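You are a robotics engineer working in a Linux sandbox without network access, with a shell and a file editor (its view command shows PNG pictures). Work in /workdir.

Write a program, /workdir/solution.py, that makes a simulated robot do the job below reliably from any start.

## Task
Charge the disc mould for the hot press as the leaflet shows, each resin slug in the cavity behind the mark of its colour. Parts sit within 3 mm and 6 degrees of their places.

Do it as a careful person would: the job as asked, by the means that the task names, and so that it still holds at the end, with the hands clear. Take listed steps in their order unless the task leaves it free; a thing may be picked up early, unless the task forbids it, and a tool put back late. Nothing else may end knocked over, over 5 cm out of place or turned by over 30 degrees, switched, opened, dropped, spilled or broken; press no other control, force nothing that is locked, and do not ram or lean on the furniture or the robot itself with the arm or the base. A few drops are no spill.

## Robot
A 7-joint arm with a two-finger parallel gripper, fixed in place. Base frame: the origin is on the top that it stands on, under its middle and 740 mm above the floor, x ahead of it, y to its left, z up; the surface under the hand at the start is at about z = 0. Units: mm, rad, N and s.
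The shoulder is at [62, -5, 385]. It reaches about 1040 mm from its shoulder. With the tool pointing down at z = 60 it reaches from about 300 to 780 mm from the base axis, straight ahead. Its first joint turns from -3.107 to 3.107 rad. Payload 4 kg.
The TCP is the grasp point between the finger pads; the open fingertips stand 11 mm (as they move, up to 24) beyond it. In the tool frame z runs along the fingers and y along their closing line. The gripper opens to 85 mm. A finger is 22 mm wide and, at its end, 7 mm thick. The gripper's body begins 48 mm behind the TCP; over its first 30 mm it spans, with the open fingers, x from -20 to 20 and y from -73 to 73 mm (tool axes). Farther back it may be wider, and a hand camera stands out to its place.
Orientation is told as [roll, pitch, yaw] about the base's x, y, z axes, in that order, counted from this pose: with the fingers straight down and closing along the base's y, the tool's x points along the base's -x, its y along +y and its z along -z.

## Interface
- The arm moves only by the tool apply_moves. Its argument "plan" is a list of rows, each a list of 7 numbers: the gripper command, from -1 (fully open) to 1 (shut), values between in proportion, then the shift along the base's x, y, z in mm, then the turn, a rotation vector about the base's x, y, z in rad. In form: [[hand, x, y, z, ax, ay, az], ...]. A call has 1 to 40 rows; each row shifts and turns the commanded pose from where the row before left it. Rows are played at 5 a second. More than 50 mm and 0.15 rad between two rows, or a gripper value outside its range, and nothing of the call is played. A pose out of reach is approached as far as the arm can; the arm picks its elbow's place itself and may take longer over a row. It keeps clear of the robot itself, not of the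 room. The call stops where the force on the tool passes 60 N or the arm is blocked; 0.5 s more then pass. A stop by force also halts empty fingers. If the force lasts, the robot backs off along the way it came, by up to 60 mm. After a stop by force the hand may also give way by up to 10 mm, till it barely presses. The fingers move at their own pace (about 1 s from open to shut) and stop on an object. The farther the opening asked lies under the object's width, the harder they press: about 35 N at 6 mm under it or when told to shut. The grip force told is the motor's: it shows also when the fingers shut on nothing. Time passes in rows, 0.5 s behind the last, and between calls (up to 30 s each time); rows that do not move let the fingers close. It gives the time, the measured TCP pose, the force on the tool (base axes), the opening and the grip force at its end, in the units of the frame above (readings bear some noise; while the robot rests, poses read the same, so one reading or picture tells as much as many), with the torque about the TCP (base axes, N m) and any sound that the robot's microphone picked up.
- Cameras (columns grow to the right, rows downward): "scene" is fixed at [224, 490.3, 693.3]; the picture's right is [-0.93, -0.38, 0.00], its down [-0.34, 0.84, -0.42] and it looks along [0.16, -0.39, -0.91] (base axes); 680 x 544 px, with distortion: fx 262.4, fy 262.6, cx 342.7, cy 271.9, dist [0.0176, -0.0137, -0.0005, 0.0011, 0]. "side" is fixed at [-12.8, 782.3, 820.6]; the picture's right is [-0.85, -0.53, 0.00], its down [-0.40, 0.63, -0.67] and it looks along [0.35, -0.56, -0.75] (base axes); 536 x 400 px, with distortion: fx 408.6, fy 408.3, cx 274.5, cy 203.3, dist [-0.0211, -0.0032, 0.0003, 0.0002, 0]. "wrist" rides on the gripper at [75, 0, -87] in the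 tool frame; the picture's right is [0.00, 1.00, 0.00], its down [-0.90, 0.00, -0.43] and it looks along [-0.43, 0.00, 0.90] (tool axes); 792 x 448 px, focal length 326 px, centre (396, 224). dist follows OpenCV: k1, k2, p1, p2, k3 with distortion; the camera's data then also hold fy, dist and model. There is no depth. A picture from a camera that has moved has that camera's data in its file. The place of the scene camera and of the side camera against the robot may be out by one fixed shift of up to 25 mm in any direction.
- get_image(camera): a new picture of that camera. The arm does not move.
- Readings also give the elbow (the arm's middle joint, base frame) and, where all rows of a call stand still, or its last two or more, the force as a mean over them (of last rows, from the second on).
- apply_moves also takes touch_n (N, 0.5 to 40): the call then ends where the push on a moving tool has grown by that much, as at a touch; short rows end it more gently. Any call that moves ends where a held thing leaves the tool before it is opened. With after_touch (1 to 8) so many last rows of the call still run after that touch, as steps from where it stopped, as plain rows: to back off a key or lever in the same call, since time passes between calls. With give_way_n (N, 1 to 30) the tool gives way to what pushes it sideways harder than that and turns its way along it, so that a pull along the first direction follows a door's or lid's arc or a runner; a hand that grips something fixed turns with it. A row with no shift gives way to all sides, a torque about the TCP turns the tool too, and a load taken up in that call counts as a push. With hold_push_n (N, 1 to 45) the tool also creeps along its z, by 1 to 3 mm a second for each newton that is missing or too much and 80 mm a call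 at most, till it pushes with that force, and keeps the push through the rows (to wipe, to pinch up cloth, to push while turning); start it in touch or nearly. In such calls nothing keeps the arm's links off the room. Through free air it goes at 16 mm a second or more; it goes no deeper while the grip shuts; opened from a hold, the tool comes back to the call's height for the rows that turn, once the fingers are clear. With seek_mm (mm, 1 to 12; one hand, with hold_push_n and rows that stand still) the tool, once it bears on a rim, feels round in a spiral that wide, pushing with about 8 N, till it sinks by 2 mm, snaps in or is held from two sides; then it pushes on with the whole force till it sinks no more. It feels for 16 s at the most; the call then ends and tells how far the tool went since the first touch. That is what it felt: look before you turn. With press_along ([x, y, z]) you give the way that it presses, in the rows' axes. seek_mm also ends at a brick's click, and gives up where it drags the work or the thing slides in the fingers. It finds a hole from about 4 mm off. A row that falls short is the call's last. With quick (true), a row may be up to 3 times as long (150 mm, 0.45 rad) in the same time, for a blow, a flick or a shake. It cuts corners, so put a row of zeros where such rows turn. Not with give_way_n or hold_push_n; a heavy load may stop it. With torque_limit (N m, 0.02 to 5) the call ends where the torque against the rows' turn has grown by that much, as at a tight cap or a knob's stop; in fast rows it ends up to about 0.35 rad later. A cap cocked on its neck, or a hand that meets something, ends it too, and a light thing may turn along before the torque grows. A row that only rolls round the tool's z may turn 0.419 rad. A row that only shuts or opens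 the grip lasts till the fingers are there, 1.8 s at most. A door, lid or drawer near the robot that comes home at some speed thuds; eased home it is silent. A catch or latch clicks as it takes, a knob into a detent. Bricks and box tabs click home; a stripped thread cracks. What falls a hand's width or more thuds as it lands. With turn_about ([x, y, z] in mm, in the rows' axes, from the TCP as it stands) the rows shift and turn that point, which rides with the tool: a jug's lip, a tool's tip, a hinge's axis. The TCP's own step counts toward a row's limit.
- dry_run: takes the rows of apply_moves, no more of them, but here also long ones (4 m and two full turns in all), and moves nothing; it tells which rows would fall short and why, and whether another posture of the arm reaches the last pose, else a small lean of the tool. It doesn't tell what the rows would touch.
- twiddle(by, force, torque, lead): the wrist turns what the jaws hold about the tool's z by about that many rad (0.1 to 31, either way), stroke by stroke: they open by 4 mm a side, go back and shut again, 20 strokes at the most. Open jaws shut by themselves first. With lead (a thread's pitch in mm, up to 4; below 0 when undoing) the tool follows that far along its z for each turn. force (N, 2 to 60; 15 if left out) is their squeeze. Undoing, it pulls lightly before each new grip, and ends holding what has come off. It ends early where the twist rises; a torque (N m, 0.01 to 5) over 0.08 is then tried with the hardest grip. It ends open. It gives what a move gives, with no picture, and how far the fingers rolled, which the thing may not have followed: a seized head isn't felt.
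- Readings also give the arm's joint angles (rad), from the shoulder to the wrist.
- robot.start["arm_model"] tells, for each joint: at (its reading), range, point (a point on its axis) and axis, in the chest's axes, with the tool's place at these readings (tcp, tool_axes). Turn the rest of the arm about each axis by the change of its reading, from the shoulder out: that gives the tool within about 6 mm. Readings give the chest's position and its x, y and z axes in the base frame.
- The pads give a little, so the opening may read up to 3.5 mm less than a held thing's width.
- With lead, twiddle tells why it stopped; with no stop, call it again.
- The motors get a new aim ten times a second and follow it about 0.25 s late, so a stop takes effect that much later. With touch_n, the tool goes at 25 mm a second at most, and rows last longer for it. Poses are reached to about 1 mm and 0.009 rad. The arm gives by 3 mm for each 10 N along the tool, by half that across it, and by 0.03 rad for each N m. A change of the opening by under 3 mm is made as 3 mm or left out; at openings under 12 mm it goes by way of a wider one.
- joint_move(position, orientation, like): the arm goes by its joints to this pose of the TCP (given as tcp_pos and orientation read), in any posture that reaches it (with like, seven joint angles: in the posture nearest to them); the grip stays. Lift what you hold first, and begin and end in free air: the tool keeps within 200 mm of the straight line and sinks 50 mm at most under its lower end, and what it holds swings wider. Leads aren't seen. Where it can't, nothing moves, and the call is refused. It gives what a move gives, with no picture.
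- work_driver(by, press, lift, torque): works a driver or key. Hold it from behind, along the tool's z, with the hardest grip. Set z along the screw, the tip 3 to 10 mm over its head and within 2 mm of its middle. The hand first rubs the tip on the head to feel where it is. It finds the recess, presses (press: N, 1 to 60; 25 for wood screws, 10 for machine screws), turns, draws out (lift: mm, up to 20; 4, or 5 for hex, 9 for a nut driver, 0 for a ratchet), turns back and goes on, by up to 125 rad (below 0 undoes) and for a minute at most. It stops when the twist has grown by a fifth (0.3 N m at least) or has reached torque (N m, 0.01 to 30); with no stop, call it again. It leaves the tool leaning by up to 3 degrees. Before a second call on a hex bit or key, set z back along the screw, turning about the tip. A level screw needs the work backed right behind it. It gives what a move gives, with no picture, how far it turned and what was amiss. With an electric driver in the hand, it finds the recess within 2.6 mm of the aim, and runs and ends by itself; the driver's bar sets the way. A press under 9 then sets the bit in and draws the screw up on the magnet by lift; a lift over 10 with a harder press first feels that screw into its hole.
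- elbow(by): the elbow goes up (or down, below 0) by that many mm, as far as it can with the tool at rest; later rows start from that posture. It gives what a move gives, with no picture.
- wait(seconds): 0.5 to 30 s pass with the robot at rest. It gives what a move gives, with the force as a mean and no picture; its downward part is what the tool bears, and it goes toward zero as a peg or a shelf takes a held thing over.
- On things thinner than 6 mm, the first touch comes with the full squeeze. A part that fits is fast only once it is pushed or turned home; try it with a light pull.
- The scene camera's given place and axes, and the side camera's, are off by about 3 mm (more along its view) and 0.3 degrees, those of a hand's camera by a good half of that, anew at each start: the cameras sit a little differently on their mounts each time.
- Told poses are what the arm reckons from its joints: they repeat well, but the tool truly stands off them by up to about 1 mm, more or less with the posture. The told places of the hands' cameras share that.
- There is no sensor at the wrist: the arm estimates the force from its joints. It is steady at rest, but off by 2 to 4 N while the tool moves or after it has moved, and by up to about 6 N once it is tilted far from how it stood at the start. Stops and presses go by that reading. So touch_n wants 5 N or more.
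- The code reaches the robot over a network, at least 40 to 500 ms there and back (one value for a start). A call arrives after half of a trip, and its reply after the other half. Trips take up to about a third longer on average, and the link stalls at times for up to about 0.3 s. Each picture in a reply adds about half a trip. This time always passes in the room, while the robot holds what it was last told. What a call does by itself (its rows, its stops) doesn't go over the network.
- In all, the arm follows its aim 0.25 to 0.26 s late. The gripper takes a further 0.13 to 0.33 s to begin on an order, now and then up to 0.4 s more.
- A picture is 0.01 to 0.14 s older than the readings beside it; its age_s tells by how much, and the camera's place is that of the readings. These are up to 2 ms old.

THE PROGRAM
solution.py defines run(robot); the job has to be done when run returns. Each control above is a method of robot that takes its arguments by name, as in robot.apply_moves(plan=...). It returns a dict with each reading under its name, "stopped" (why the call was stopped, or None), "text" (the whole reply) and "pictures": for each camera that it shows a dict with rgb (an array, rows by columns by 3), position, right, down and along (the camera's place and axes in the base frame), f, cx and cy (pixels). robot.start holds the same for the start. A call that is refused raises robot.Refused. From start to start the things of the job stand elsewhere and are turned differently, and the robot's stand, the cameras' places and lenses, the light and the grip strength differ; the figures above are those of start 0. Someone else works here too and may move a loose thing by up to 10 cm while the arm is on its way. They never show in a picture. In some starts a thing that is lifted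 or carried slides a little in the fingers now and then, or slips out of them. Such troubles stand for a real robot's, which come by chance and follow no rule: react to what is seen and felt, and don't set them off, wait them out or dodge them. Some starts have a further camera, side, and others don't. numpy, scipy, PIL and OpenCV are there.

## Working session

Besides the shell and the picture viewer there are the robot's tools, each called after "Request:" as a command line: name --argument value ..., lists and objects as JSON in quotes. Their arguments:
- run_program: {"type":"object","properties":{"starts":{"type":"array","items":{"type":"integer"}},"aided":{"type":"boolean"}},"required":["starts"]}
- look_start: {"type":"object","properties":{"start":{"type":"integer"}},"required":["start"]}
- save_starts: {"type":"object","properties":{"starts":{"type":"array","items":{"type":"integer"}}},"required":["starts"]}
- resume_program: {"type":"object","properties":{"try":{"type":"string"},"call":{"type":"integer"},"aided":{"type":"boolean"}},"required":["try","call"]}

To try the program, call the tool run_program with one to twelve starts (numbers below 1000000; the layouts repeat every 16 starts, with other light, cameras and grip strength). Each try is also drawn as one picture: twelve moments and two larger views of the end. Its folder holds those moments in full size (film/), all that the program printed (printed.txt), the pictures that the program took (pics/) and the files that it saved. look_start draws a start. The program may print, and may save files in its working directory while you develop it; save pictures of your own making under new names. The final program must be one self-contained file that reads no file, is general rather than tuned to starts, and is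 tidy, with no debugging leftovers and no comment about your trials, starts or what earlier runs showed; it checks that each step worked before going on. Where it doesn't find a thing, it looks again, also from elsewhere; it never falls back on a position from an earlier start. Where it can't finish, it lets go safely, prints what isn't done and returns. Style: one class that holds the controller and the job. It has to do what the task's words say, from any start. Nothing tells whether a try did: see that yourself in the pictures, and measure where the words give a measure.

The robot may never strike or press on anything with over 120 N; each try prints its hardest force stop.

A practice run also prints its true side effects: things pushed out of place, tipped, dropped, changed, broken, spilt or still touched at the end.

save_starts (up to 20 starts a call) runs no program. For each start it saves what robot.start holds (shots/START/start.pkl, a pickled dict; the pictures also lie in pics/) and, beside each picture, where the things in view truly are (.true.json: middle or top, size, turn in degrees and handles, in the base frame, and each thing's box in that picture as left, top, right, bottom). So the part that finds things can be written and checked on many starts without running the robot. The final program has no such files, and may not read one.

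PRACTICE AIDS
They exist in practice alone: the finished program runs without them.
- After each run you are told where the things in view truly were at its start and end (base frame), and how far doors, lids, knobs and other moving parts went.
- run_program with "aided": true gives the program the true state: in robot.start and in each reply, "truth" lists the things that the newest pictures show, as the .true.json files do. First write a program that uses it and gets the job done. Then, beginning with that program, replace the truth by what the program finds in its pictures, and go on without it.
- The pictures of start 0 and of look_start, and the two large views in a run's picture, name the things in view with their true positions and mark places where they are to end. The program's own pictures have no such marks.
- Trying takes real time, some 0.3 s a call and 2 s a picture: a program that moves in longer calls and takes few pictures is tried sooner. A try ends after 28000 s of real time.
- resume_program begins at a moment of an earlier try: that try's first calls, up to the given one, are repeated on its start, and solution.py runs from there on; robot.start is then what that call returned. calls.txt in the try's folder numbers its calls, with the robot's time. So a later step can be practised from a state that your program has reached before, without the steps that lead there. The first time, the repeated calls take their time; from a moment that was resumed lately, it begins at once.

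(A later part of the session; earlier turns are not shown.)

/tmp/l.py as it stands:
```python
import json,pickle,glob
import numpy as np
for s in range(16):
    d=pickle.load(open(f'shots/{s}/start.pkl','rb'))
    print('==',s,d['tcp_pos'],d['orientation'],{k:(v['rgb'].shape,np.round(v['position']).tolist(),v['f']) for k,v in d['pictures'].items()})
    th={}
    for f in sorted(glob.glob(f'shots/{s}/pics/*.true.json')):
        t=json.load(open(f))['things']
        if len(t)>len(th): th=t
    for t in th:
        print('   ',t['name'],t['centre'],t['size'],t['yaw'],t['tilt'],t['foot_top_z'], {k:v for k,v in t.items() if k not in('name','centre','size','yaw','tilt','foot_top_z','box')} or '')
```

View /tmp/m0.png

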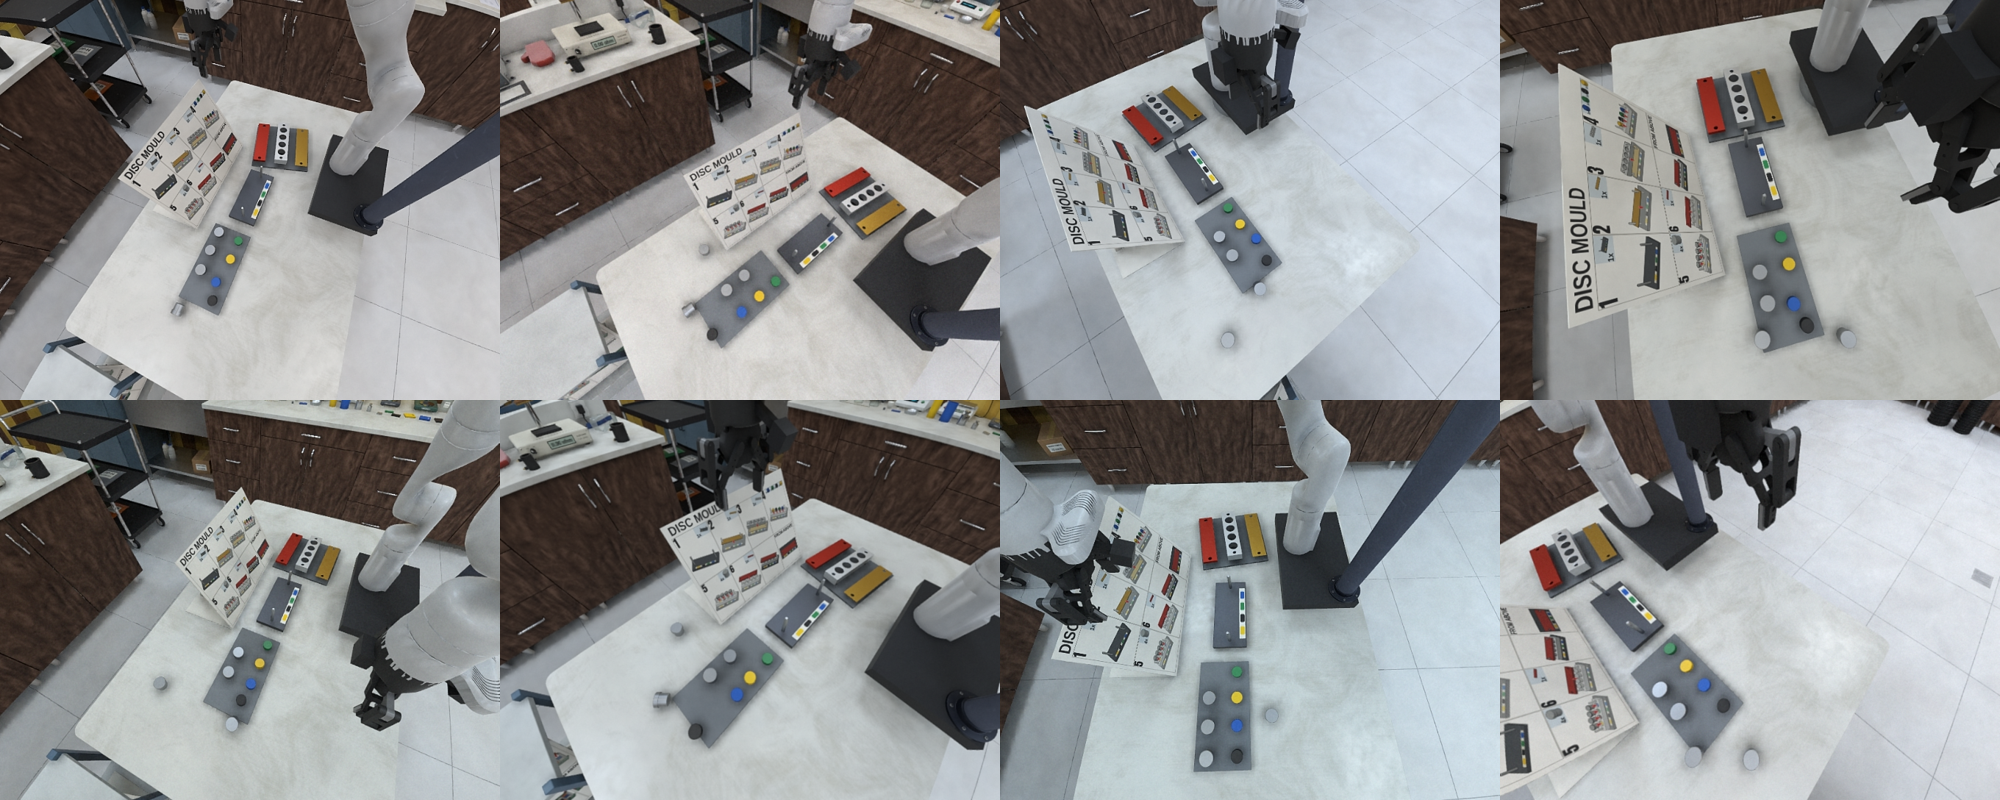

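View /tmp/m1.png

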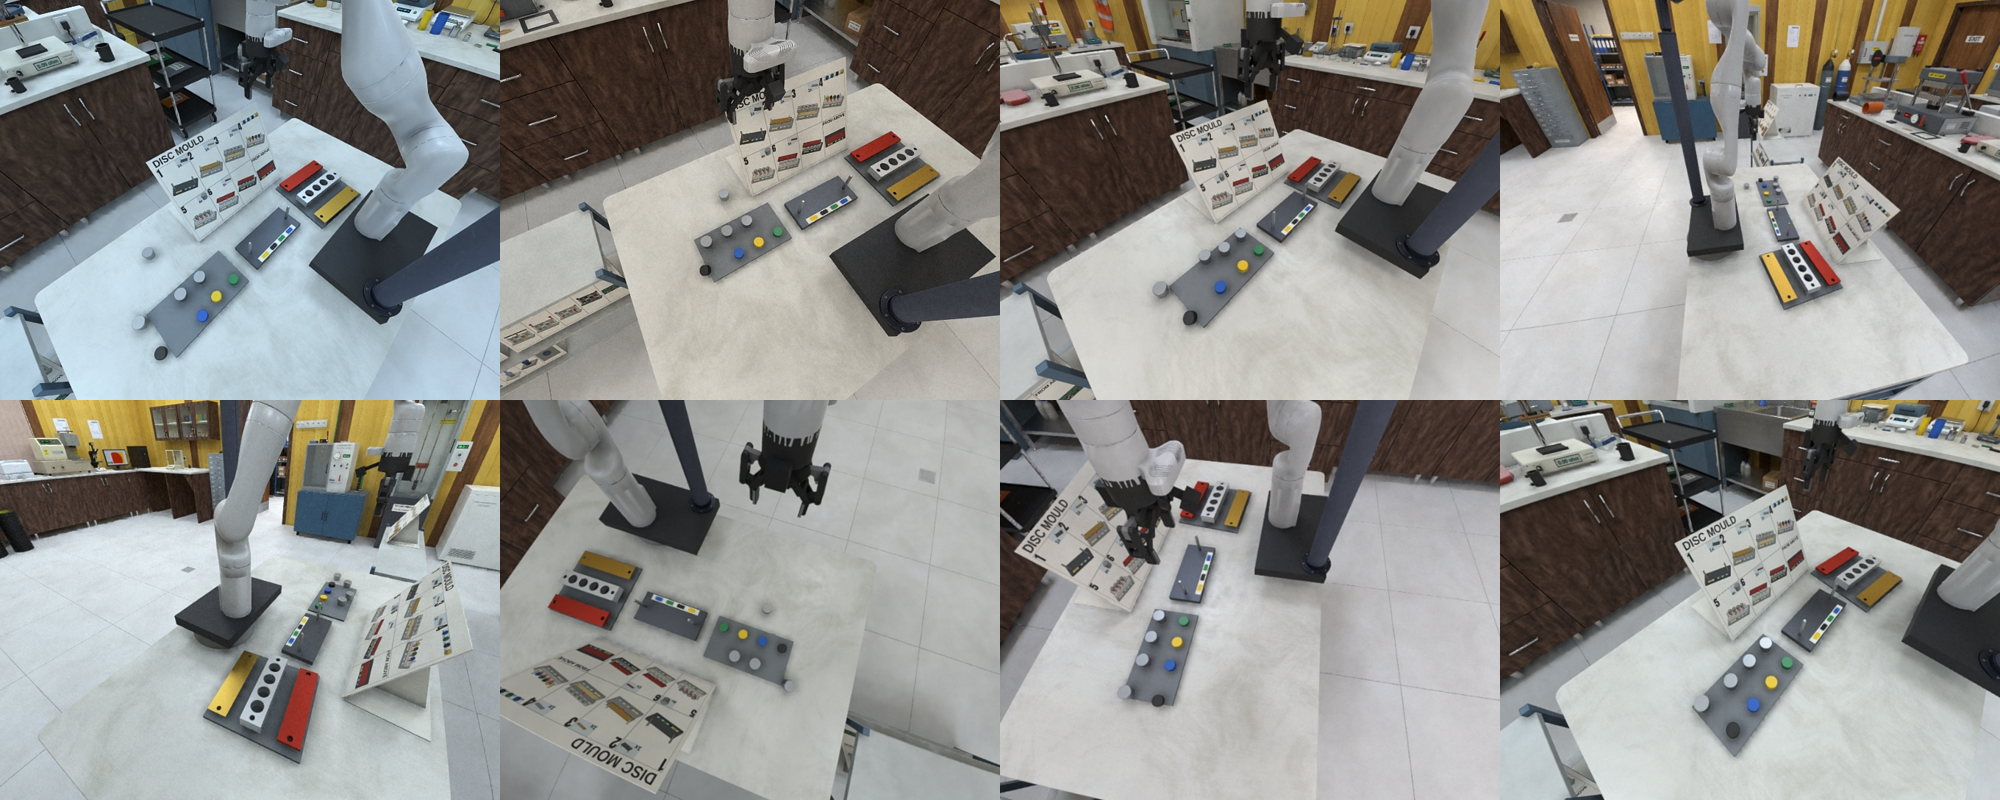

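```bash
cd /workdir; python3 /tmp/l.py | tail -n +130 | grep -v -E "brass|pressure"
```

```text
    disc mould leaflet [526.0, 165.0, 133.0] [420.0, 193.0, 265.0] -91.0 0 [0.0, 265.0] 
    plate board [272.0, -79.0, 10.0] [230.0, 235.0, 20.0] -96.0 0 [0.0, 20.0] 
== 9 [441.7, 269.2, 322.0] [0.0, -0.002, 0.0] {'scene': ((544, 680, 3), [61.0, 494.0, 694.0], 323.0), 'wrist': ((448, 792, 3), [367.0, 269.0, 409.0], 325.5), 'side': ((400, 536, 3), [-99.0, 817.0, 645.0], 446.5)}
    mould bolster [280.0, 100.0, 46.0] [220.0, 100.0, 92.0] -90.0 0 [0.0, 92.0] 
    cavity block [272.0, -208.0, 33.0] [202.0, 50.0, 26.0] -89.0 0 [20.0, 46.0] 
    yellow resin slug [259.0, 347.0, 16.0] [29.0, 29.0, 16.0] -90.0 0 [8.0, 24.0] 
    mould punch [331.0, 479.0, 23.0] [34.0, 34.0, 30.0] -90.0 0 [8.0, 38.0] 
    black resin slug [264.0, 516.0, 14.0] [29.0, 29.0, 16.0] -113.0 30 [-3.0, 30.0] 
    mould punch [331.0, 413.0, 23.0] [34.0, 34.0, 30.0] -90.0 0 [8.0, 38.0] 
    green resin slug [259.0, 281.0, 16.0] [29.0, 29.0, 16.0] -90.0 0 [8.0, 24.0] 
    mould punch [331.0, 347.0, 23.0] [34.0, 34.0, 30.0] -90.0 0 [8.0, 38.0] 
    blue resin slug [259.0, 413.0, 16.0] [29.0, 29.0, 16.0] -90.0 0 [8.0, 24.0] 
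    mould punch [453.0, 363.0, 15.0] [34.0, 34.0, 30.0] 5.0 0 [0.0, 30.0] 
    disc mould leaflet [508.0, 76.0, 133.0] [420.0, 193.0, 265.0] -89.0 0 [0.0, 265.0] 
    charge board [295.0, 380.0, 4.0] [260.0, 140.0, 8.0] -90.0 0 [0.0, 8.0] 
== 10 [413.5, 200.8, 374.8] [0.0, 0.0, 0.002] {'scene': ((544, 680, 3), [62.0, 636.0, 539.0], 282.3), 'wrist': ((448, 792, 3), [338.0, 201.0, 462.0], 325.5), 'side': ((400, 536, 3), [1.0, 970.0, 681.0], 439.9)}
    mould bolster [280.0, 200.0, 46.0] [220.0, 100.0, 92.0] -90.0 0 [0.0, 92.0] 
    cavity block [287.0, -58.0, 33.0] [202.0, 50.0, 26.0] -88.0 0 [20.0, 46.0] 
    yellow resin slug [259.0, 447.0, 16.0] [29.0, 29.0, 16.0] -90.0 0 [8.0, 24.0] 
    mould punch [365.0, 629.0, 15.0] [34.0, 34.0, 30.0] -126.0 0 [0.0, 30.0] 
    black resin slug [261.0, 618.0, 13.0] [29.0, 29.0, 16.0] 127.0 26 [-3.0, 29.0] 
    mould punch [352.0, 500.0, 23.0] [34.0, 34.0, 30.0] -146.0 0 [8.0, 38.0] 
    green resin slug [259.0, 381.0, 16.0] [29.0, 29.0, 16.0] -90.0 0 [8.0, 24.0] 
    mould punch [331.0, 447.0, 23.0] [34.0, 34.0, 30.0] -90.0 0 [8.0, 38.0] 
    blue resin slug [261.0, 526.0, 16.0] [29.0, 29.0, 16.0] 77.0 0 [8.0, 24.0] 
    mould punch [331.0, 381.0, 23.0] [34.0, 34.0, 30.0] -90.0 0 [8.0, 38.0] 
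    disc mould leaflet [531.0, 180.0, 133.0] [420.0, 193.0, 265.0] -91.0 0 [0.0, 265.0] 
== 11 [239.5, 367.2, 339.7] [0.0, 0.0, 0.0] {'scene': ((544, 680, 3), [53.0, -630.0, 701.0], 276.6), 'wrist': ((448, 792, 3), [165.0, 367.0, 427.0], 325.5), 'side': ((400, 536, 3), [-80.0, 488.0, 884.0], 401.7)}
    mould bolster [330.0, 50.0, 46.0] [220.0, 100.0, 92.0] -90.0 0 [0.0, 92.0] 
    cavity block [318.0, -212.0, 33.0] [202.0, 50.0, 26.0] -80.0 0 [20.0, 46.0] 
    yellow resin slug [309.0, 297.0, 16.0] [29.0, 29.0, 16.0] -90.0 0 [8.0, 24.0] 
    mould punch [406.0, 446.0, 23.0] [34.0, 34.0, 30.0] 144.0 0 [8.0, 38.0] 
    black resin slug [307.0, 456.0, 16.0] [29.0, 29.0, 16.0] 129.0 0 [8.0, 24.0] 
    mould punch [381.0, 363.0, 23.0] [34.0, 34.0, 30.0] -90.0 0 [8.0, 38.0] 
    green resin slug [309.0, 231.0, 16.0] [29.0, 29.0, 16.0] -90.0 0 [8.0, 24.0] 
    mould punch [381.0, 297.0, 23.0] [34.0, 34.0, 30.0] -90.0 0 [8.0, 38.0] 
    blue resin slug [317.0, 385.0, 16.0] [29.0, 29.0, 16.0] -160.0 0 [8.0, 24.0] 
    mould punch [208.0, 399.0, 15.0] [34.0, 34.0, 30.0] -142.0 0 [0.0, 30.0] 
    charge board [345.0, 330.0, 4.0] [260.0, 140.0, 8.0] -90.0 0 [0.0, 8.0] 
== 12 [365.9, 354.7, 376.2] [-0.002, 0.0, -0.001] {'scene': ((544, 680, 3), [389.0, -482.0, 542.0], 302.7), 'wrist': ((448, 792, 3), [291.0, 355.0, 464.0], 325.5), 'side': ((400, 536, 3), [18.0, 798.0, 800.0], 389.4)}
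    mould bolster [280.0, 100.0, 46.0] [220.0, 100.0, 92.0] -90.0 0 [0.0, 92.0] 
    cavity block [258.0, -164.0, 33.0] [202.0, 50.0, 26.0] -83.0 0 [20.0, 46.0] 
    yellow resin slug [259.0, 347.0, 16.0] [29.0, 29.0, 16.0] -90.0 0 [8.0, 24.0] 
    mould punch [320.0, 506.0, 23.0] [34.0, 34.0, 30.0] 67.0 0 [8.0, 38.0] 
    black resin slug [259.0, 479.0, 16.0] [29.0, 29.0, 16.0] -90.0 0 [8.0, 24.0] 
    mould punch [349.0, 408.0, 23.0] [34.0, 34.0, 30.0] 86.0 0 [8.0, 38.0] 
    green resin slug [259.0, 281.0, 16.0] [29.0, 29.0, 16.0] -90.0 0 [8.0, 24.0] 
    mould punch [331.0, 347.0, 23.0] [34.0, 34.0, 30.0] -90.0 0 [8.0, 38.0] 
    blue resin slug [259.0, 413.0, 16.0] [29.0, 29.0, 16.0] -90.0 0 [8.0, 24.0] 
    mould punch [261.0, 569.0, 15.0] [34.0, 34.0, 30.0] -71.0 0 [0.0, 30.0] 
    charge board [295.0, 380.0, 4.0] [260.0, 140.0, 8.0] -90.0 0 [0.0, 8.0] 
    disc mould leaflet [527.0, 136.0, 133.0] [420.0, 193.0, 265.0] -91.0 0 [0.0, 265.0] 
== 13 [83.9, 451.8, 356.1] [0.0, 0.0, 0.0] {'scene': ((544, 680, 3), [393.0, 498.0, 692.0], 281.7), 'wrist': ((448, 792, 3), [8.0, 452.0, 444.0], 325.5), 'side': ((400, 536, 3), [-60.0, 899.0, 721.0], 479.6)}
    mould bolster [330.0, 200.0, 46.0] [220.0, 100.0, 92.0] -90.0 0 [0.0, 92.0] 
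    cavity block [328.0, -88.0, 33.0] [202.0, 50.0, 26.0] -89.0 0 [20.0, 46.0] 
    yellow resin slug [309.0, 447.0, 16.0] [29.0, 29.0, 16.0] -90.0 0 [8.0, 24.0] 
    mould punch [406.0, 626.0, 19.0] [34.0, 34.0, 30.0] 10.0 19 [-2.0, 39.0] 
    black resin slug [309.0, 579.0, 16.0] [29.0, 29.0, 16.0] -90.0 0 [8.0, 24.0] 
    mould punch [381.0, 513.0, 23.0] [34.0, 34.0, 30.0] -90.0 0 [8.0, 38.0] 
    green resin slug [309.0, 381.0, 16.0] [29.0, 29.0, 16.0] -90.0 0 [8.0, 24.0] 
    mould punch [381.0, 447.0, 23.0] [34.0, 34.0, 30.0] -90.0 0 [8.0, 38.0] 
    blue resin slug [309.0, 513.0, 16.0] [29.0, 29.0, 16.0] -90.0 0 [8.0, 24.0] 
    mould punch [202.0, 494.0, 15.0] [34.0, 34.0, 30.0] 170.0 0 [0.0, 30.0] 
    charge board [345.0, 480.0, 4.0] [260.0, 140.0, 8.0] -90.0 0 [0.0, 8.0] 
== 14 [282.6, 345.2, 336.2] [0.002, 0.0, 0.0] {'scene': ((544, 680, 3), [52.0, 638.0, 694.0], 327.4), 'wrist': ((448, 792, 3), [208.0, 345.0, 424.0], 325.5), 'side': ((400, 536, 3), [-226.0, 1070.0, 974.0], 529.4)}
    mould bolster [330.0, 200.0, 46.0] [220.0, 100.0, 92.0] -90.0 0 [0.0, 92.0] 
    cavity block [326.0, -126.0, 33.0] [202.0, 50.0, 26.0] -95.0 0 [20.0, 46.0] 
    yellow resin slug [309.0, 447.0, 16.0] [29.0, 29.0, 16.0] -90.0 0 [8.0, 24.0] 
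    mould punch [396.0, 598.0, 23.0] [34.0, 34.0, 30.0] 166.0 0 [8.0, 38.0] 
    black resin slug [312.0, 604.0, 16.0] [29.0, 29.0, 16.0] -154.0 0 [8.0, 24.0] 
    mould punch [381.0, 513.0, 23.0] [34.0, 34.0, 30.0] -90.0 0 [8.0, 38.0] 
    green resin slug [309.0, 381.0, 16.0] [29.0, 29.0, 16.0] -90.0 0 [8.0, 24.0] 
    mould punch [381.0, 447.0, 23.0] [34.0, 34.0, 30.0] -90.0 0 [8.0, 38.0] 
    blue resin slug [309.0, 513.0, 16.0] [29.0, 29.0, 16.0] -90.0 0 [8.0, 24.0] 
    mould punch [381.0, 381.0, 23.0] [34.0, 34.0, 30.0] -90.0 0 [8.0, 38.0] 
    charge board [345.0, 480.0, 4.0] [260.0, 140.0, 8.0] -90.0 0 [0.0, 8.0] 
    disc mould leaflet [578.0, 161.0, 133.0] [420.0, 193.0, 265.0] -91.0 0 [0.0, 265.0] 
== 15 [543.5, 12.9, 278.8] [0.0, -0.002, 0.0] {'scene': ((544, 680, 3), [231.0, 638.0, 537.0], 276.7), 'wrist': ((448, 792, 3), [468.0, 13.0, 366.0], 325.5), 'side': ((400, 536, 3), [-96.0, 1086.0, 1030.0], 529.4)}
    mould bolster [330.0, 250.0, 46.0] [220.0, 100.0, 92.0] -90.0 0 [0.0, 92.0] 
    cavity block [314.0, -14.0, 33.0] [202.0, 50.0, 26.0] -100.0 0 [20.0, 46.0] 
    yellow resin slug [309.0, 497.0, 16.0] [29.0, 29.0, 16.0] -90.0 0 [8.0, 24.0] 
    mould punch [394.0, 640.0, 23.0] [34.0, 34.0, 30.0] -128.0 0 [8.0, 38.0] 
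    black resin slug [309.0, 629.0, 16.0] [29.0, 29.0, 16.0] -90.0 0 [8.0, 24.0] 
    mould punch [381.0, 563.0, 23.0] [34.0, 34.0, 30.0] -90.0 0 [8.0, 38.0] 
    green resin slug [309.0, 431.0, 16.0] [29.0, 29.0, 16.0] -90.0 0 [8.0, 24.0] 
    mould punch [381.0, 497.0, 23.0] [34.0, 34.0, 30.0] -90.0 0 [8.0, 38.0] 
    blue resin slug [309.0, 563.0, 16.0] [29.0, 29.0, 16.0] -90.0 0 [8.0, 24.0] 
    mould punch [381.0, 431.0, 23.0] [34.0, 34.0, 30.0] -90.0 0 [8.0, 38.0] 
    disc mould leaflet [564.0, 268.0, 133.0] [420.0, 193.0, 265.0] -89.0 0 [0.0, 265.0] 
    plate board [314.0, -14.0, 10.0] [230.0, 235.0, 20.0] -100.0 0 [0.0, 20.0] 
```

Request:
look_start --start 12

```text
clock: 0.0
tcp_pos: [365.9, 354.7, 376.2]
orientation: [-0.002, 0.0, -0.001]
ft_force: [0.0, 0.0, 0.0]
torque: [0.0, 0.0, 0.0]
grip_width: 85.2
grip_force: 0.1
joint angles: [0.773, 0.412, -0.126, 1.436, 0.052, 1.297, 2.238]
elbow: [184.0, 112.9, 771.0]
chest position: [-0.2, 0.1, 384.8]
chest axes: [[1.0, 0.0, 0.0], [0.0, 1.0, 0.0], [0.0, 0.0, 1.0]]
pictures: runs/002_start12/pics/000_scene.png, runs/002_start12/pics/000_wrist.png, runs/002_start12/pics/000_side.png
```

```bash
mkdir -p /workdir/dev; cd /workdir; cat > dev/base.py <<'E'
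import numpy as np, pickle, time
from scipy.spatial.transform import Rotation as Rot
R0=np.diag([-1.,1.,-1.])
def rpy(r=0,p=0,y=0): return Rot.from_euler('xyz',[r,p,y]).as_matrix()@R0
class B:
    def __init__(s,robot):
        s.r=robot; s.last=robot.start; s.grip=-1; s.n=0
    @property
    def pos(s): return np.array(s.last['tcp_pos'],float)
    @property
    def R(s): return rpy(*s.last['orientation'])
    def log(s,tag=''):
        l=s.last
        print(tag,l['clock'],l['tcp_pos'],l['orientation'],'F',l['ft_force'],'T',l['torque'],'w',l['grip_width'],l['grip_force'],l['stopped'],list(l['pictures']) if l.get('pictures') else '', l['joint angles'])
    def go(s,p,R=None,step=40,**kw):
        p=np.array(p,float); R=s.R if R is None else R
        d=p-s.pos; w=Rot.from_matrix(R@s.R.T).as_rotvec()
        n=int(max(1,np.ceil(np.linalg.norm(d)/step),np.ceil(np.linalg.norm(w)/0.13)))
        s.last=s.r.apply_moves(plan=[[s.grip,*(d/n),*(w/n)]]*n,**kw); s.log('go'); return s.last
    def hand(s,g,n=1):
        s.grip=g; s.last=s.r.apply_moves(plan=[[g,0,0,0,0,0,0]]*n); s.log('hand')
    def snap(s,cam='wrist'):
        r=s.r.get_image(camera=cam); pickle.dump(r,open(f'snap{s.n:02d}.pkl','wb')); s.n+=1; return r
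E
cat dev/base.py > solution.py; cat >> solution.py <<'E'
def run(robot):
    b=B(robot)
    b.go([300,186,350],rpy())
    print(b.last['text']); print(b.last.keys())
    r=b.snap(); print(r['text']); print(r.keys())
    b.go([400,186,250],rpy(0,-0.6,0)); b.snap()
    b.go([440,290,230],rpy(0,-0.6,0)); b.snap()
    b.go([440,90,230],rpy(0,-0.6,0)); b.snap()
    b.go([420,90,150],rpy(0,-0.6,0)); b.snap()
    b.go([420,290,150],rpy(0,-0.6,0)); b.snap()
    b.go([350,200,150],rpy(0,0,0)); b.snap()
    b.go([330,-76,150],rpy(0,0,0)); b.snap()
    b.go([330,-76,80],rpy(0,0,0)); b.snap()
    b.go([330,-76,200],rpy(0,0,0))
    b.go([350,480,200],rpy(0,0,0)); b.snap()
    b.go([380,600,80],rpy(0,0,0)); b.snap()
    b.go([380,450,80],rpy(0,0,0)); b.snap()
E
```

```text
(no output)
```

Request:
run_program --starts '[0]' --aided true

```text
start 0: the program ran to its end; ended at 32 s after 25 calls; force stops 0; side effects: none; picture: runs/003_start0/film.png
truly, at the start (base frame, mm): mould bolster middle [330.0, 200.0, 46.0], turned -90.0 degrees; brass liner plate middle [219.0, -98.0, 21.0], turned -76.0 degrees; cavity block middle [304.0, -76.0, 33.0], turned -76.0 degrees; pressure plate middle [388.0, -54.0, 25.0], turned -76.0 degrees; yellow resin slug middle [309.0, 447.0, 16.0], turned -90.0 degrees; mould punch middle [394.0, 639.0, 16.0], turned -27.0 degrees; black resin slug middle [309.0, 579.0, 16.0], turned -90.0 degrees; mould punch middle [381.0, 513.0, 23.0], turned -90.0 degrees; green resin slug middle [309.0, 381.0, 16.0], turned -90.0 degrees; mould punch middle [381.0, 447.0, 23.0], turned -90.0 degrees; blue resin slug middle [322.0, 528.0, 16.0], turned 129.0 degrees; mould punch middle [381.0, 381.0, 23.0], turned -90.0 degrees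; disc mould leaflet middle [563.0, 186.0, 133.0], turned -90.0 degrees; plate board middle [304.0, -76.0, 10.0], turned -76.0 degrees
truly, at the end (base frame, mm): mould bolster middle [330.0, 200.0, 46.0], turned -90.0 degrees; brass liner plate middle [219.0, -98.0, 21.0], turned -76.0 degrees; cavity block middle [304.0, -76.0, 33.0], turned -76.0 degrees; pressure plate middle [388.0, -54.0, 25.0], turned -76.0 degrees; yellow resin slug middle [309.0, 447.0, 16.0], turned -90.0 degrees; mould punch middle [394.0, 639.0, 16.0], turned -27.0 degrees; black resin slug middle [309.0, 579.0, 16.0], turned -90.0 degrees; mould punch middle [381.0, 513.0, 23.0], turned -90.0 degrees; green resin slug middle [309.0, 381.0, 16.0], turned -90.0 degrees; mould punch middle [381.0, 447.0, 23.0], turned -90.0 degrees; blue resin slug middle [322.0, 528.0, 16.0], turned 129.0 degrees; mould punch middle [381.0, 381.0, 23.0], turned -90.0 degrees; charge board middle [345.0, 480.0, 4.0], turned -90.0 degrees; disc mould leaflet middle [563.0, 186.0, 133.0], turned -90.0 degrees
.1
joint angles: [1.752, 0.871, 2.053, 2.021, -0.745, 1.607, -2.677]
elbow: [16.2, 322.9, 650.9]
joints allow a turn about the tool's z of: [0.698, -0.873]
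chest position: [0.0, -0.1, 384.7]
chest axes: [[1.0, 0.0001, 0.0], [-0.0001, 1.0, 0.0], [0.0, 0.0, 1.0]]
dict_keys(['stopped', 'text', 'clock', 'tcp_pos', 'orientation', 'ft_force', 'torque', 'grip_width', 'grip_force', 'joint angles', 'elbow', "joints allow a turn about the tool's z of", 'chest position', 'chest axes', 'truth', 'pictures'])
taken
dict_keys(['stopped', 'text', 'taken', 'truth', 'pictures'])
go 6.1 [400.7, 185.6, 250.6] [0.002, -0.597, 0.002] F [-0.6, 0.1, 0.4] T [0.04, 0.0, 0.23] w 85.2 0.0 None  [1.81, 1.131, 1.892, 2.452, -1.489, 0.984, -2.302]
go 8.1 [439.6, 291.1, 229.9] [0.0, -0.598, 0.0] F [-1.0, -2.1, -0.6] T [0.32, -0.17, 0.34] w 85.2 0.1 None  [1.831, 1.283, 1.74, 2.154, -1.468, 0.991, -2.726]
go 13.0 [442.3, 89.9, 231.3] [-0.007, -0.595, 0.002] F [1.1, 1.5, 0.1] T [-0.04, 0.2, 0.22] w 85.2 0.1 None  [1.075, 1.716, 2.426, 2.532, -1.571, 2.051, -1.897]
go 14.3 [442.2, 90.0, 231.3] [-0.007, -0.595, 0.002] F [1.0, 1.4, 0.2] T [-0.03, 0.2, 0.22] w 85.2 0.0 None  [1.075, 1.716, 2.426, 2.531, -1.571, 2.051, -1.897]
go 16.7 [420.3, 290.1, 149.7] [-0.002, -0.599, -0.004] F [-0.2, -1.1, -0.5] T [0.18, -0.1, 0.34] w 85.2 0.1 None  [1.806, 1.812, 1.937, 2.231, -1.756, 1.443, -2.794]
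go 18.9 [349.4, 200.4, 150.4] [0.009, 0.0, 0.0] F [2.0, 1.5, 0.3] T [-0.16, 0.35, 0.17] w 85.2 0.0 None  [1.452, 1.447, 1.801, 2.19, -1.34, 1.689, -2.375]
go 21.4 [329.9, -76.5, 149.1] [0.003, -0.005, 0.003] F [-1.4, 2.7, 1.4] T [-0.35, -0.22, 0.19] w 85.2 0.1 None  [0.625, 1.295, 1.747, 2.414, -1.26, 1.484, -1.339]
go 23.0 [330.3, -76.1, 79.7] [-0.005, 0.005, -0.007] F [-0.3, 2.1, 0.8] T [-0.14, -0.03, 0.17] w 85.2 0.0 None  [0.602, 1.464, 1.56, 2.436, -1.504, 1.478, -1.316]
go 25.0 [329.4, -76.2, 201.2] [-0.005, -0.002, 0.002] F [0.7, 2.2, -1.2] T [-0.26, 0.06, 0.09] w 85.2 0.1 None  [0.677, 1.192, 1.887, 2.36, -1.089, 1.508, -1.41]
go 28.7 [348.9, 400.0, 198.6] [0.002, -0.002, 0.002] F [0.4, -0.2, 0.0] T [0.11, 0.04, 0.14] w 85.2 0.2 None  [1.588, 1.597, 2.051, 1.667, -1.552, 2.049, -3.065]
go 30.1 [348.7, 401.2, 198.1] [0.003, -0.002, 0.011] F [0.7, -0.7, 0.0] T [0.21, 0.11, 0.14] w 85.2 0.1 None  [1.59, 1.595, 2.049, 1.667, -1.553, 2.047, -3.058]
go 31.6 [348.5, 401.9, 194.9] [0.003, -0.002, 0.011] F [0.9, -0.6, 0.8] T [0.24, 0.17, 0.15] w 85.2 0.1 None  [1.592, 1.6, 2.044, 1.667, -1.559, 2.042, -3.061]
```

```bash
cd /workdir; ls runs/003_start0 runs/003_start0/*/; cat runs/003_start0/printed.txt | head -30; cat runs/003_start0/calls.txt | cut -c1-300
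```

```text
runs/003_start0:
calls.txt
film
film.png
pics
printed.txt
snap00.pkl
snap01.pkl
snap02.pkl
snap03.pkl
snap04.pkl
snap05.pkl
snap06.pkl
snap07.pkl
snap08.pkl
snap09.pkl
snap10.pkl
snap11.pkl
solution.py

runs/003_start0/film/:
00_0s.png
01_6s.png
02_6s.png
03_13s.png
04_13s.png
05_19s.png
06_19s.png
07_25s.png
08_25s.png
09_30s.png
10_30s.png
11_32s.png

runs/003_start0/pics/:
000_scene.json
000_scene.png
000_side.json
000_side.png
000_wrist.json
000_wrist.png
002_wrist.json
002_wrist.png
005_wrist.json
005_wrist.png
007_wrist.json
007_wrist.png
010_wrist.json
010_wrist.png
012_wrist.json
012_wrist.png
014_wrist.json
014_wrist.png
017_wrist.json
017_wrist.png
019_wrist.json
019_wrist.png
021_wrist.json
021_wrist.png
025_wrist.json
025_wrist.png
028_wrist.json
028_wrist.png
030_wrist.json
030_wrist.png
go 3.9 [299.9, 186.1, 349.7] [-0.002, -0.003, 0.0] F [0.1, 0.3, 0.7] T [-0.06, -0.06, 0.06] w 85.2 0.1 None  [1.752, 0.871, 2.053, 2.021, -0.745, 1.607, -2.677]
clock: 3.9
tcp_pos: [299.9, 186.1, 349.7]
orientation: [-0.002, -0.003, 0.0]
ft_force: [0.1, 0.3, 0.7]
torque: [-0.06, -0.06, 0.06]
grip_width: 85.2
grip_force: 0.1
joint angles: [1.752, 0.871, 2.053, 2.021, -0.745, 1.607, -2.677]
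elbow: [16.2, 322.9, 650.9]
joints allow a turn about the tool's z of: [0.698, -0.873]
chest position: [0.0, -0.1, 384.7]
chest axes: [[1.0, 0.0001, 0.0], [-0.0001, 1.0, 0.0], [0.0, 0.0, 1.0]]
dict_keys(['stopped', 'text', 'clock', 'tcp_pos', 'orientation', 'ft_force', 'torque', 'grip_width', 'grip_force', 'joint angles', 'elbow', "joints allow a turn about the tool's z of", 'chest position', 'chest axes', 'truth', 'pictures'])
taken
dict_keys(['stopped', 'text', 'taken', 'truth', 'pictures'])
go 6.1 [400.7, 185.6, 250.6] [0.002, -0.597, 0.002] F [-0.6, 0.1, 0.4] T [0.04, 0.0, 0.23] w 85.2 0.0 None  [1.81, 1.131, 1.892, 2.452, -1.489, 0.984, -2.302]
go 8.1 [439.6, 291.1, 229.9] [0.0, -0.598, 0.0] F [-1.0, -2.1, -0.6] T [0.32, -0.17, 0.34] w 85.2 0.1 None  [1.831, 1.283, 1.74, 2.154, -1.468, 0.991, -2.726]
go 13.0 [442.3, 89.9, 231.3] [-0.007, -0.595, 0.002] F [1.1, 1.5, 0.1] T [-0.04, 0.2, 0.22] w 85.2 0.1 None  [1.075, 1.716, 2.426, 2.532, -1.571, 2.051, -1.897]
go 14.3 [442.2, 90.0, 231.3] [-0.007, -0.595, 0.002] F [1.0, 1.4, 0.2] T [-0.03, 0.2, 0.22] w 85.2 0.0 None  [1.075, 1.716, 2.426, 2.531, -1.571, 2.051, -1.897]
go 16.7 [420.3, 290.1, 149.7] [-0.002, -0.599, -0.004] F [-0.2, -1.1, -0.5] T [0.18, -0.1, 0.34] w 85.2 0.1 None  [1.806, 1.812, 1.937, 2.231, -1.756, 1.443, -2.794]
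go 18.9 [349.4, 200.4, 150.4] [0.009, 0.0, 0.0] F [2.0, 1.5, 0.3] T [-0.16, 0.35, 0.17] w 85.2 0.0 None  [1.452, 1.447, 1.801, 2.19, -1.34, 1.689, -2.375]
go 21.4 [329.9, -76.5, 149.1] [0.003, -0.005, 0.003] F [-1.4, 2.7, 1.4] T [-0.35, -0.22, 0.19] w 85.2 0.1 None  [0.625, 1.295, 1.747, 2.414, -1.26, 1.484, -1.339]
go 23.0 [330.3, -76.1, 79.7] [-0.005, 0.005, -0.007] F [-0.3, 2.1, 0.8] T [-0.14, -0.03, 0.17] w 85.2 0.0 None  [0.602, 1.464, 1.56, 2.436, -1.504, 1.478, -1.316]
go 25.0 [329.4, -76.2, 201.2] [-0.005, -0.002, 0.002] F [0.7, 2.2, -1.2] T [-0.26, 0.06, 0.09] w 85.2 0.1 None  [0.677, 1.192, 1.887, 2.36, -1.089, 1.508, -1.41]
go 28.7 [348.9, 400.0, 198.6] [0.002, -0.002, 0.002] F [0.4, -0.2, 0.0] T [0.11, 0.04, 0.14] w 85.2 0.2 None  [1.588, 1.597, 2.051, 1.667, -1.552, 2.049, -3.065]
go 30.1 [348.7, 401.2, 198.1] [0.003, -0.002, 0.011] F [0.7, -0.7, 0.0] T [0.21, 0.11, 0.14] w 85.2 0.1 None  [1.59, 1.595, 2.049, 1.667, -1.553, 2.047, -3.058]
go 31.6 [348.5, 401.9, 194.9] [0.003, -0.002, 0.011] F [0.9, -0.6, 0.8] T [0.24, 0.17, 0.15] w 85.2 0.1 None  [1.592, 1.6, 2.044, 1.667, -1.559, 2.042, -3.061]
1 3.9 s apply_moves
2 4.2 s get_image
3 6.1 s apply_moves
4 6.4 s get_image
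5 8.1 s apply_moves
6 8.3 s get_image
7 13.0 s apply_moves
8 13.3 s get_image
9 14.3 s apply_moves
10 14.6 s get_image
11 16.7 s apply_moves
12 17.0 s get_image
13 18.9 s apply_moves
14 19.1 s get_image
15 21.4 s apply_moves
16 21.6 s get_image
17 23.0 s apply_moves
18 23.3 s get_image
19 25.0 s apply_moves
20 28.7 s apply_moves
21 29.0 s get_image
22 30.1 s apply_moves
23 30.4 s get_image
24 31.6 s apply_moves
25 31.8 s get_image
```

View /workdir/runs/003_start0/film.png

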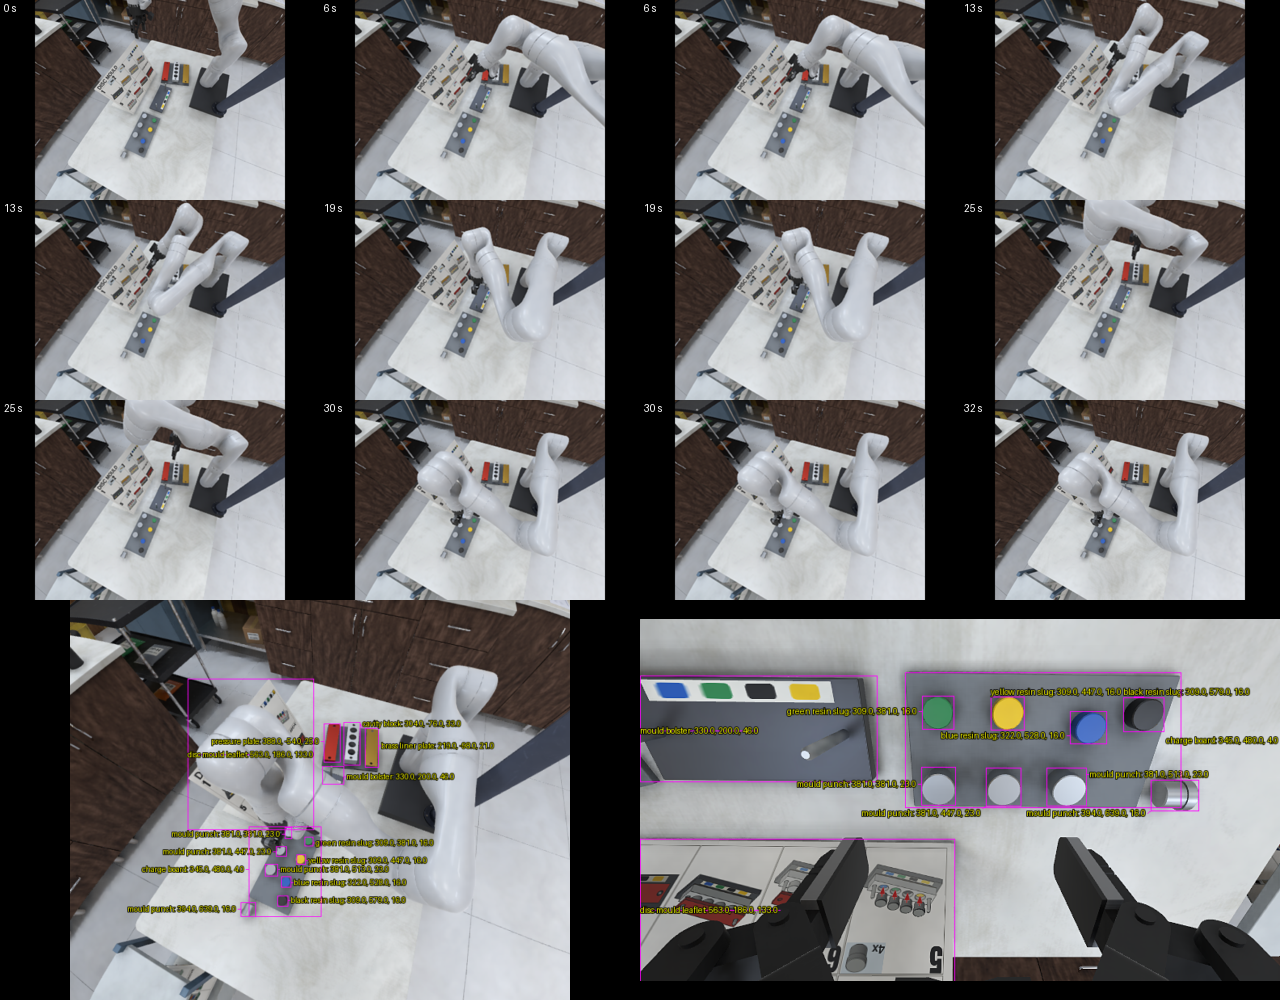

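```bash
cd /workdir; python3 -c "
from PIL import Image
W=Image.new('RGB',(792*2,448*3))
for i,n in enumerate(['002','005','007','010','014','017']):
    im=Image.open(f'runs/003_start0/pics/{n}_wrist.png').rotate(180); W.paste(im,((i%2)*792,(i//2)*448))
W.save('/tmp/a.png')
W=Image.new('RGB',(792*2,448*2))
for i,n in enumerate(['017','019','021','025']):
    im=Image.open(f'runs/003_start0/pics/{n}_wrist.png').rotate(180); W.paste(im,((i%2)*792,(i//2)*448))
W.save('/tmp/b.png')
"
```

```text
(no output)
```

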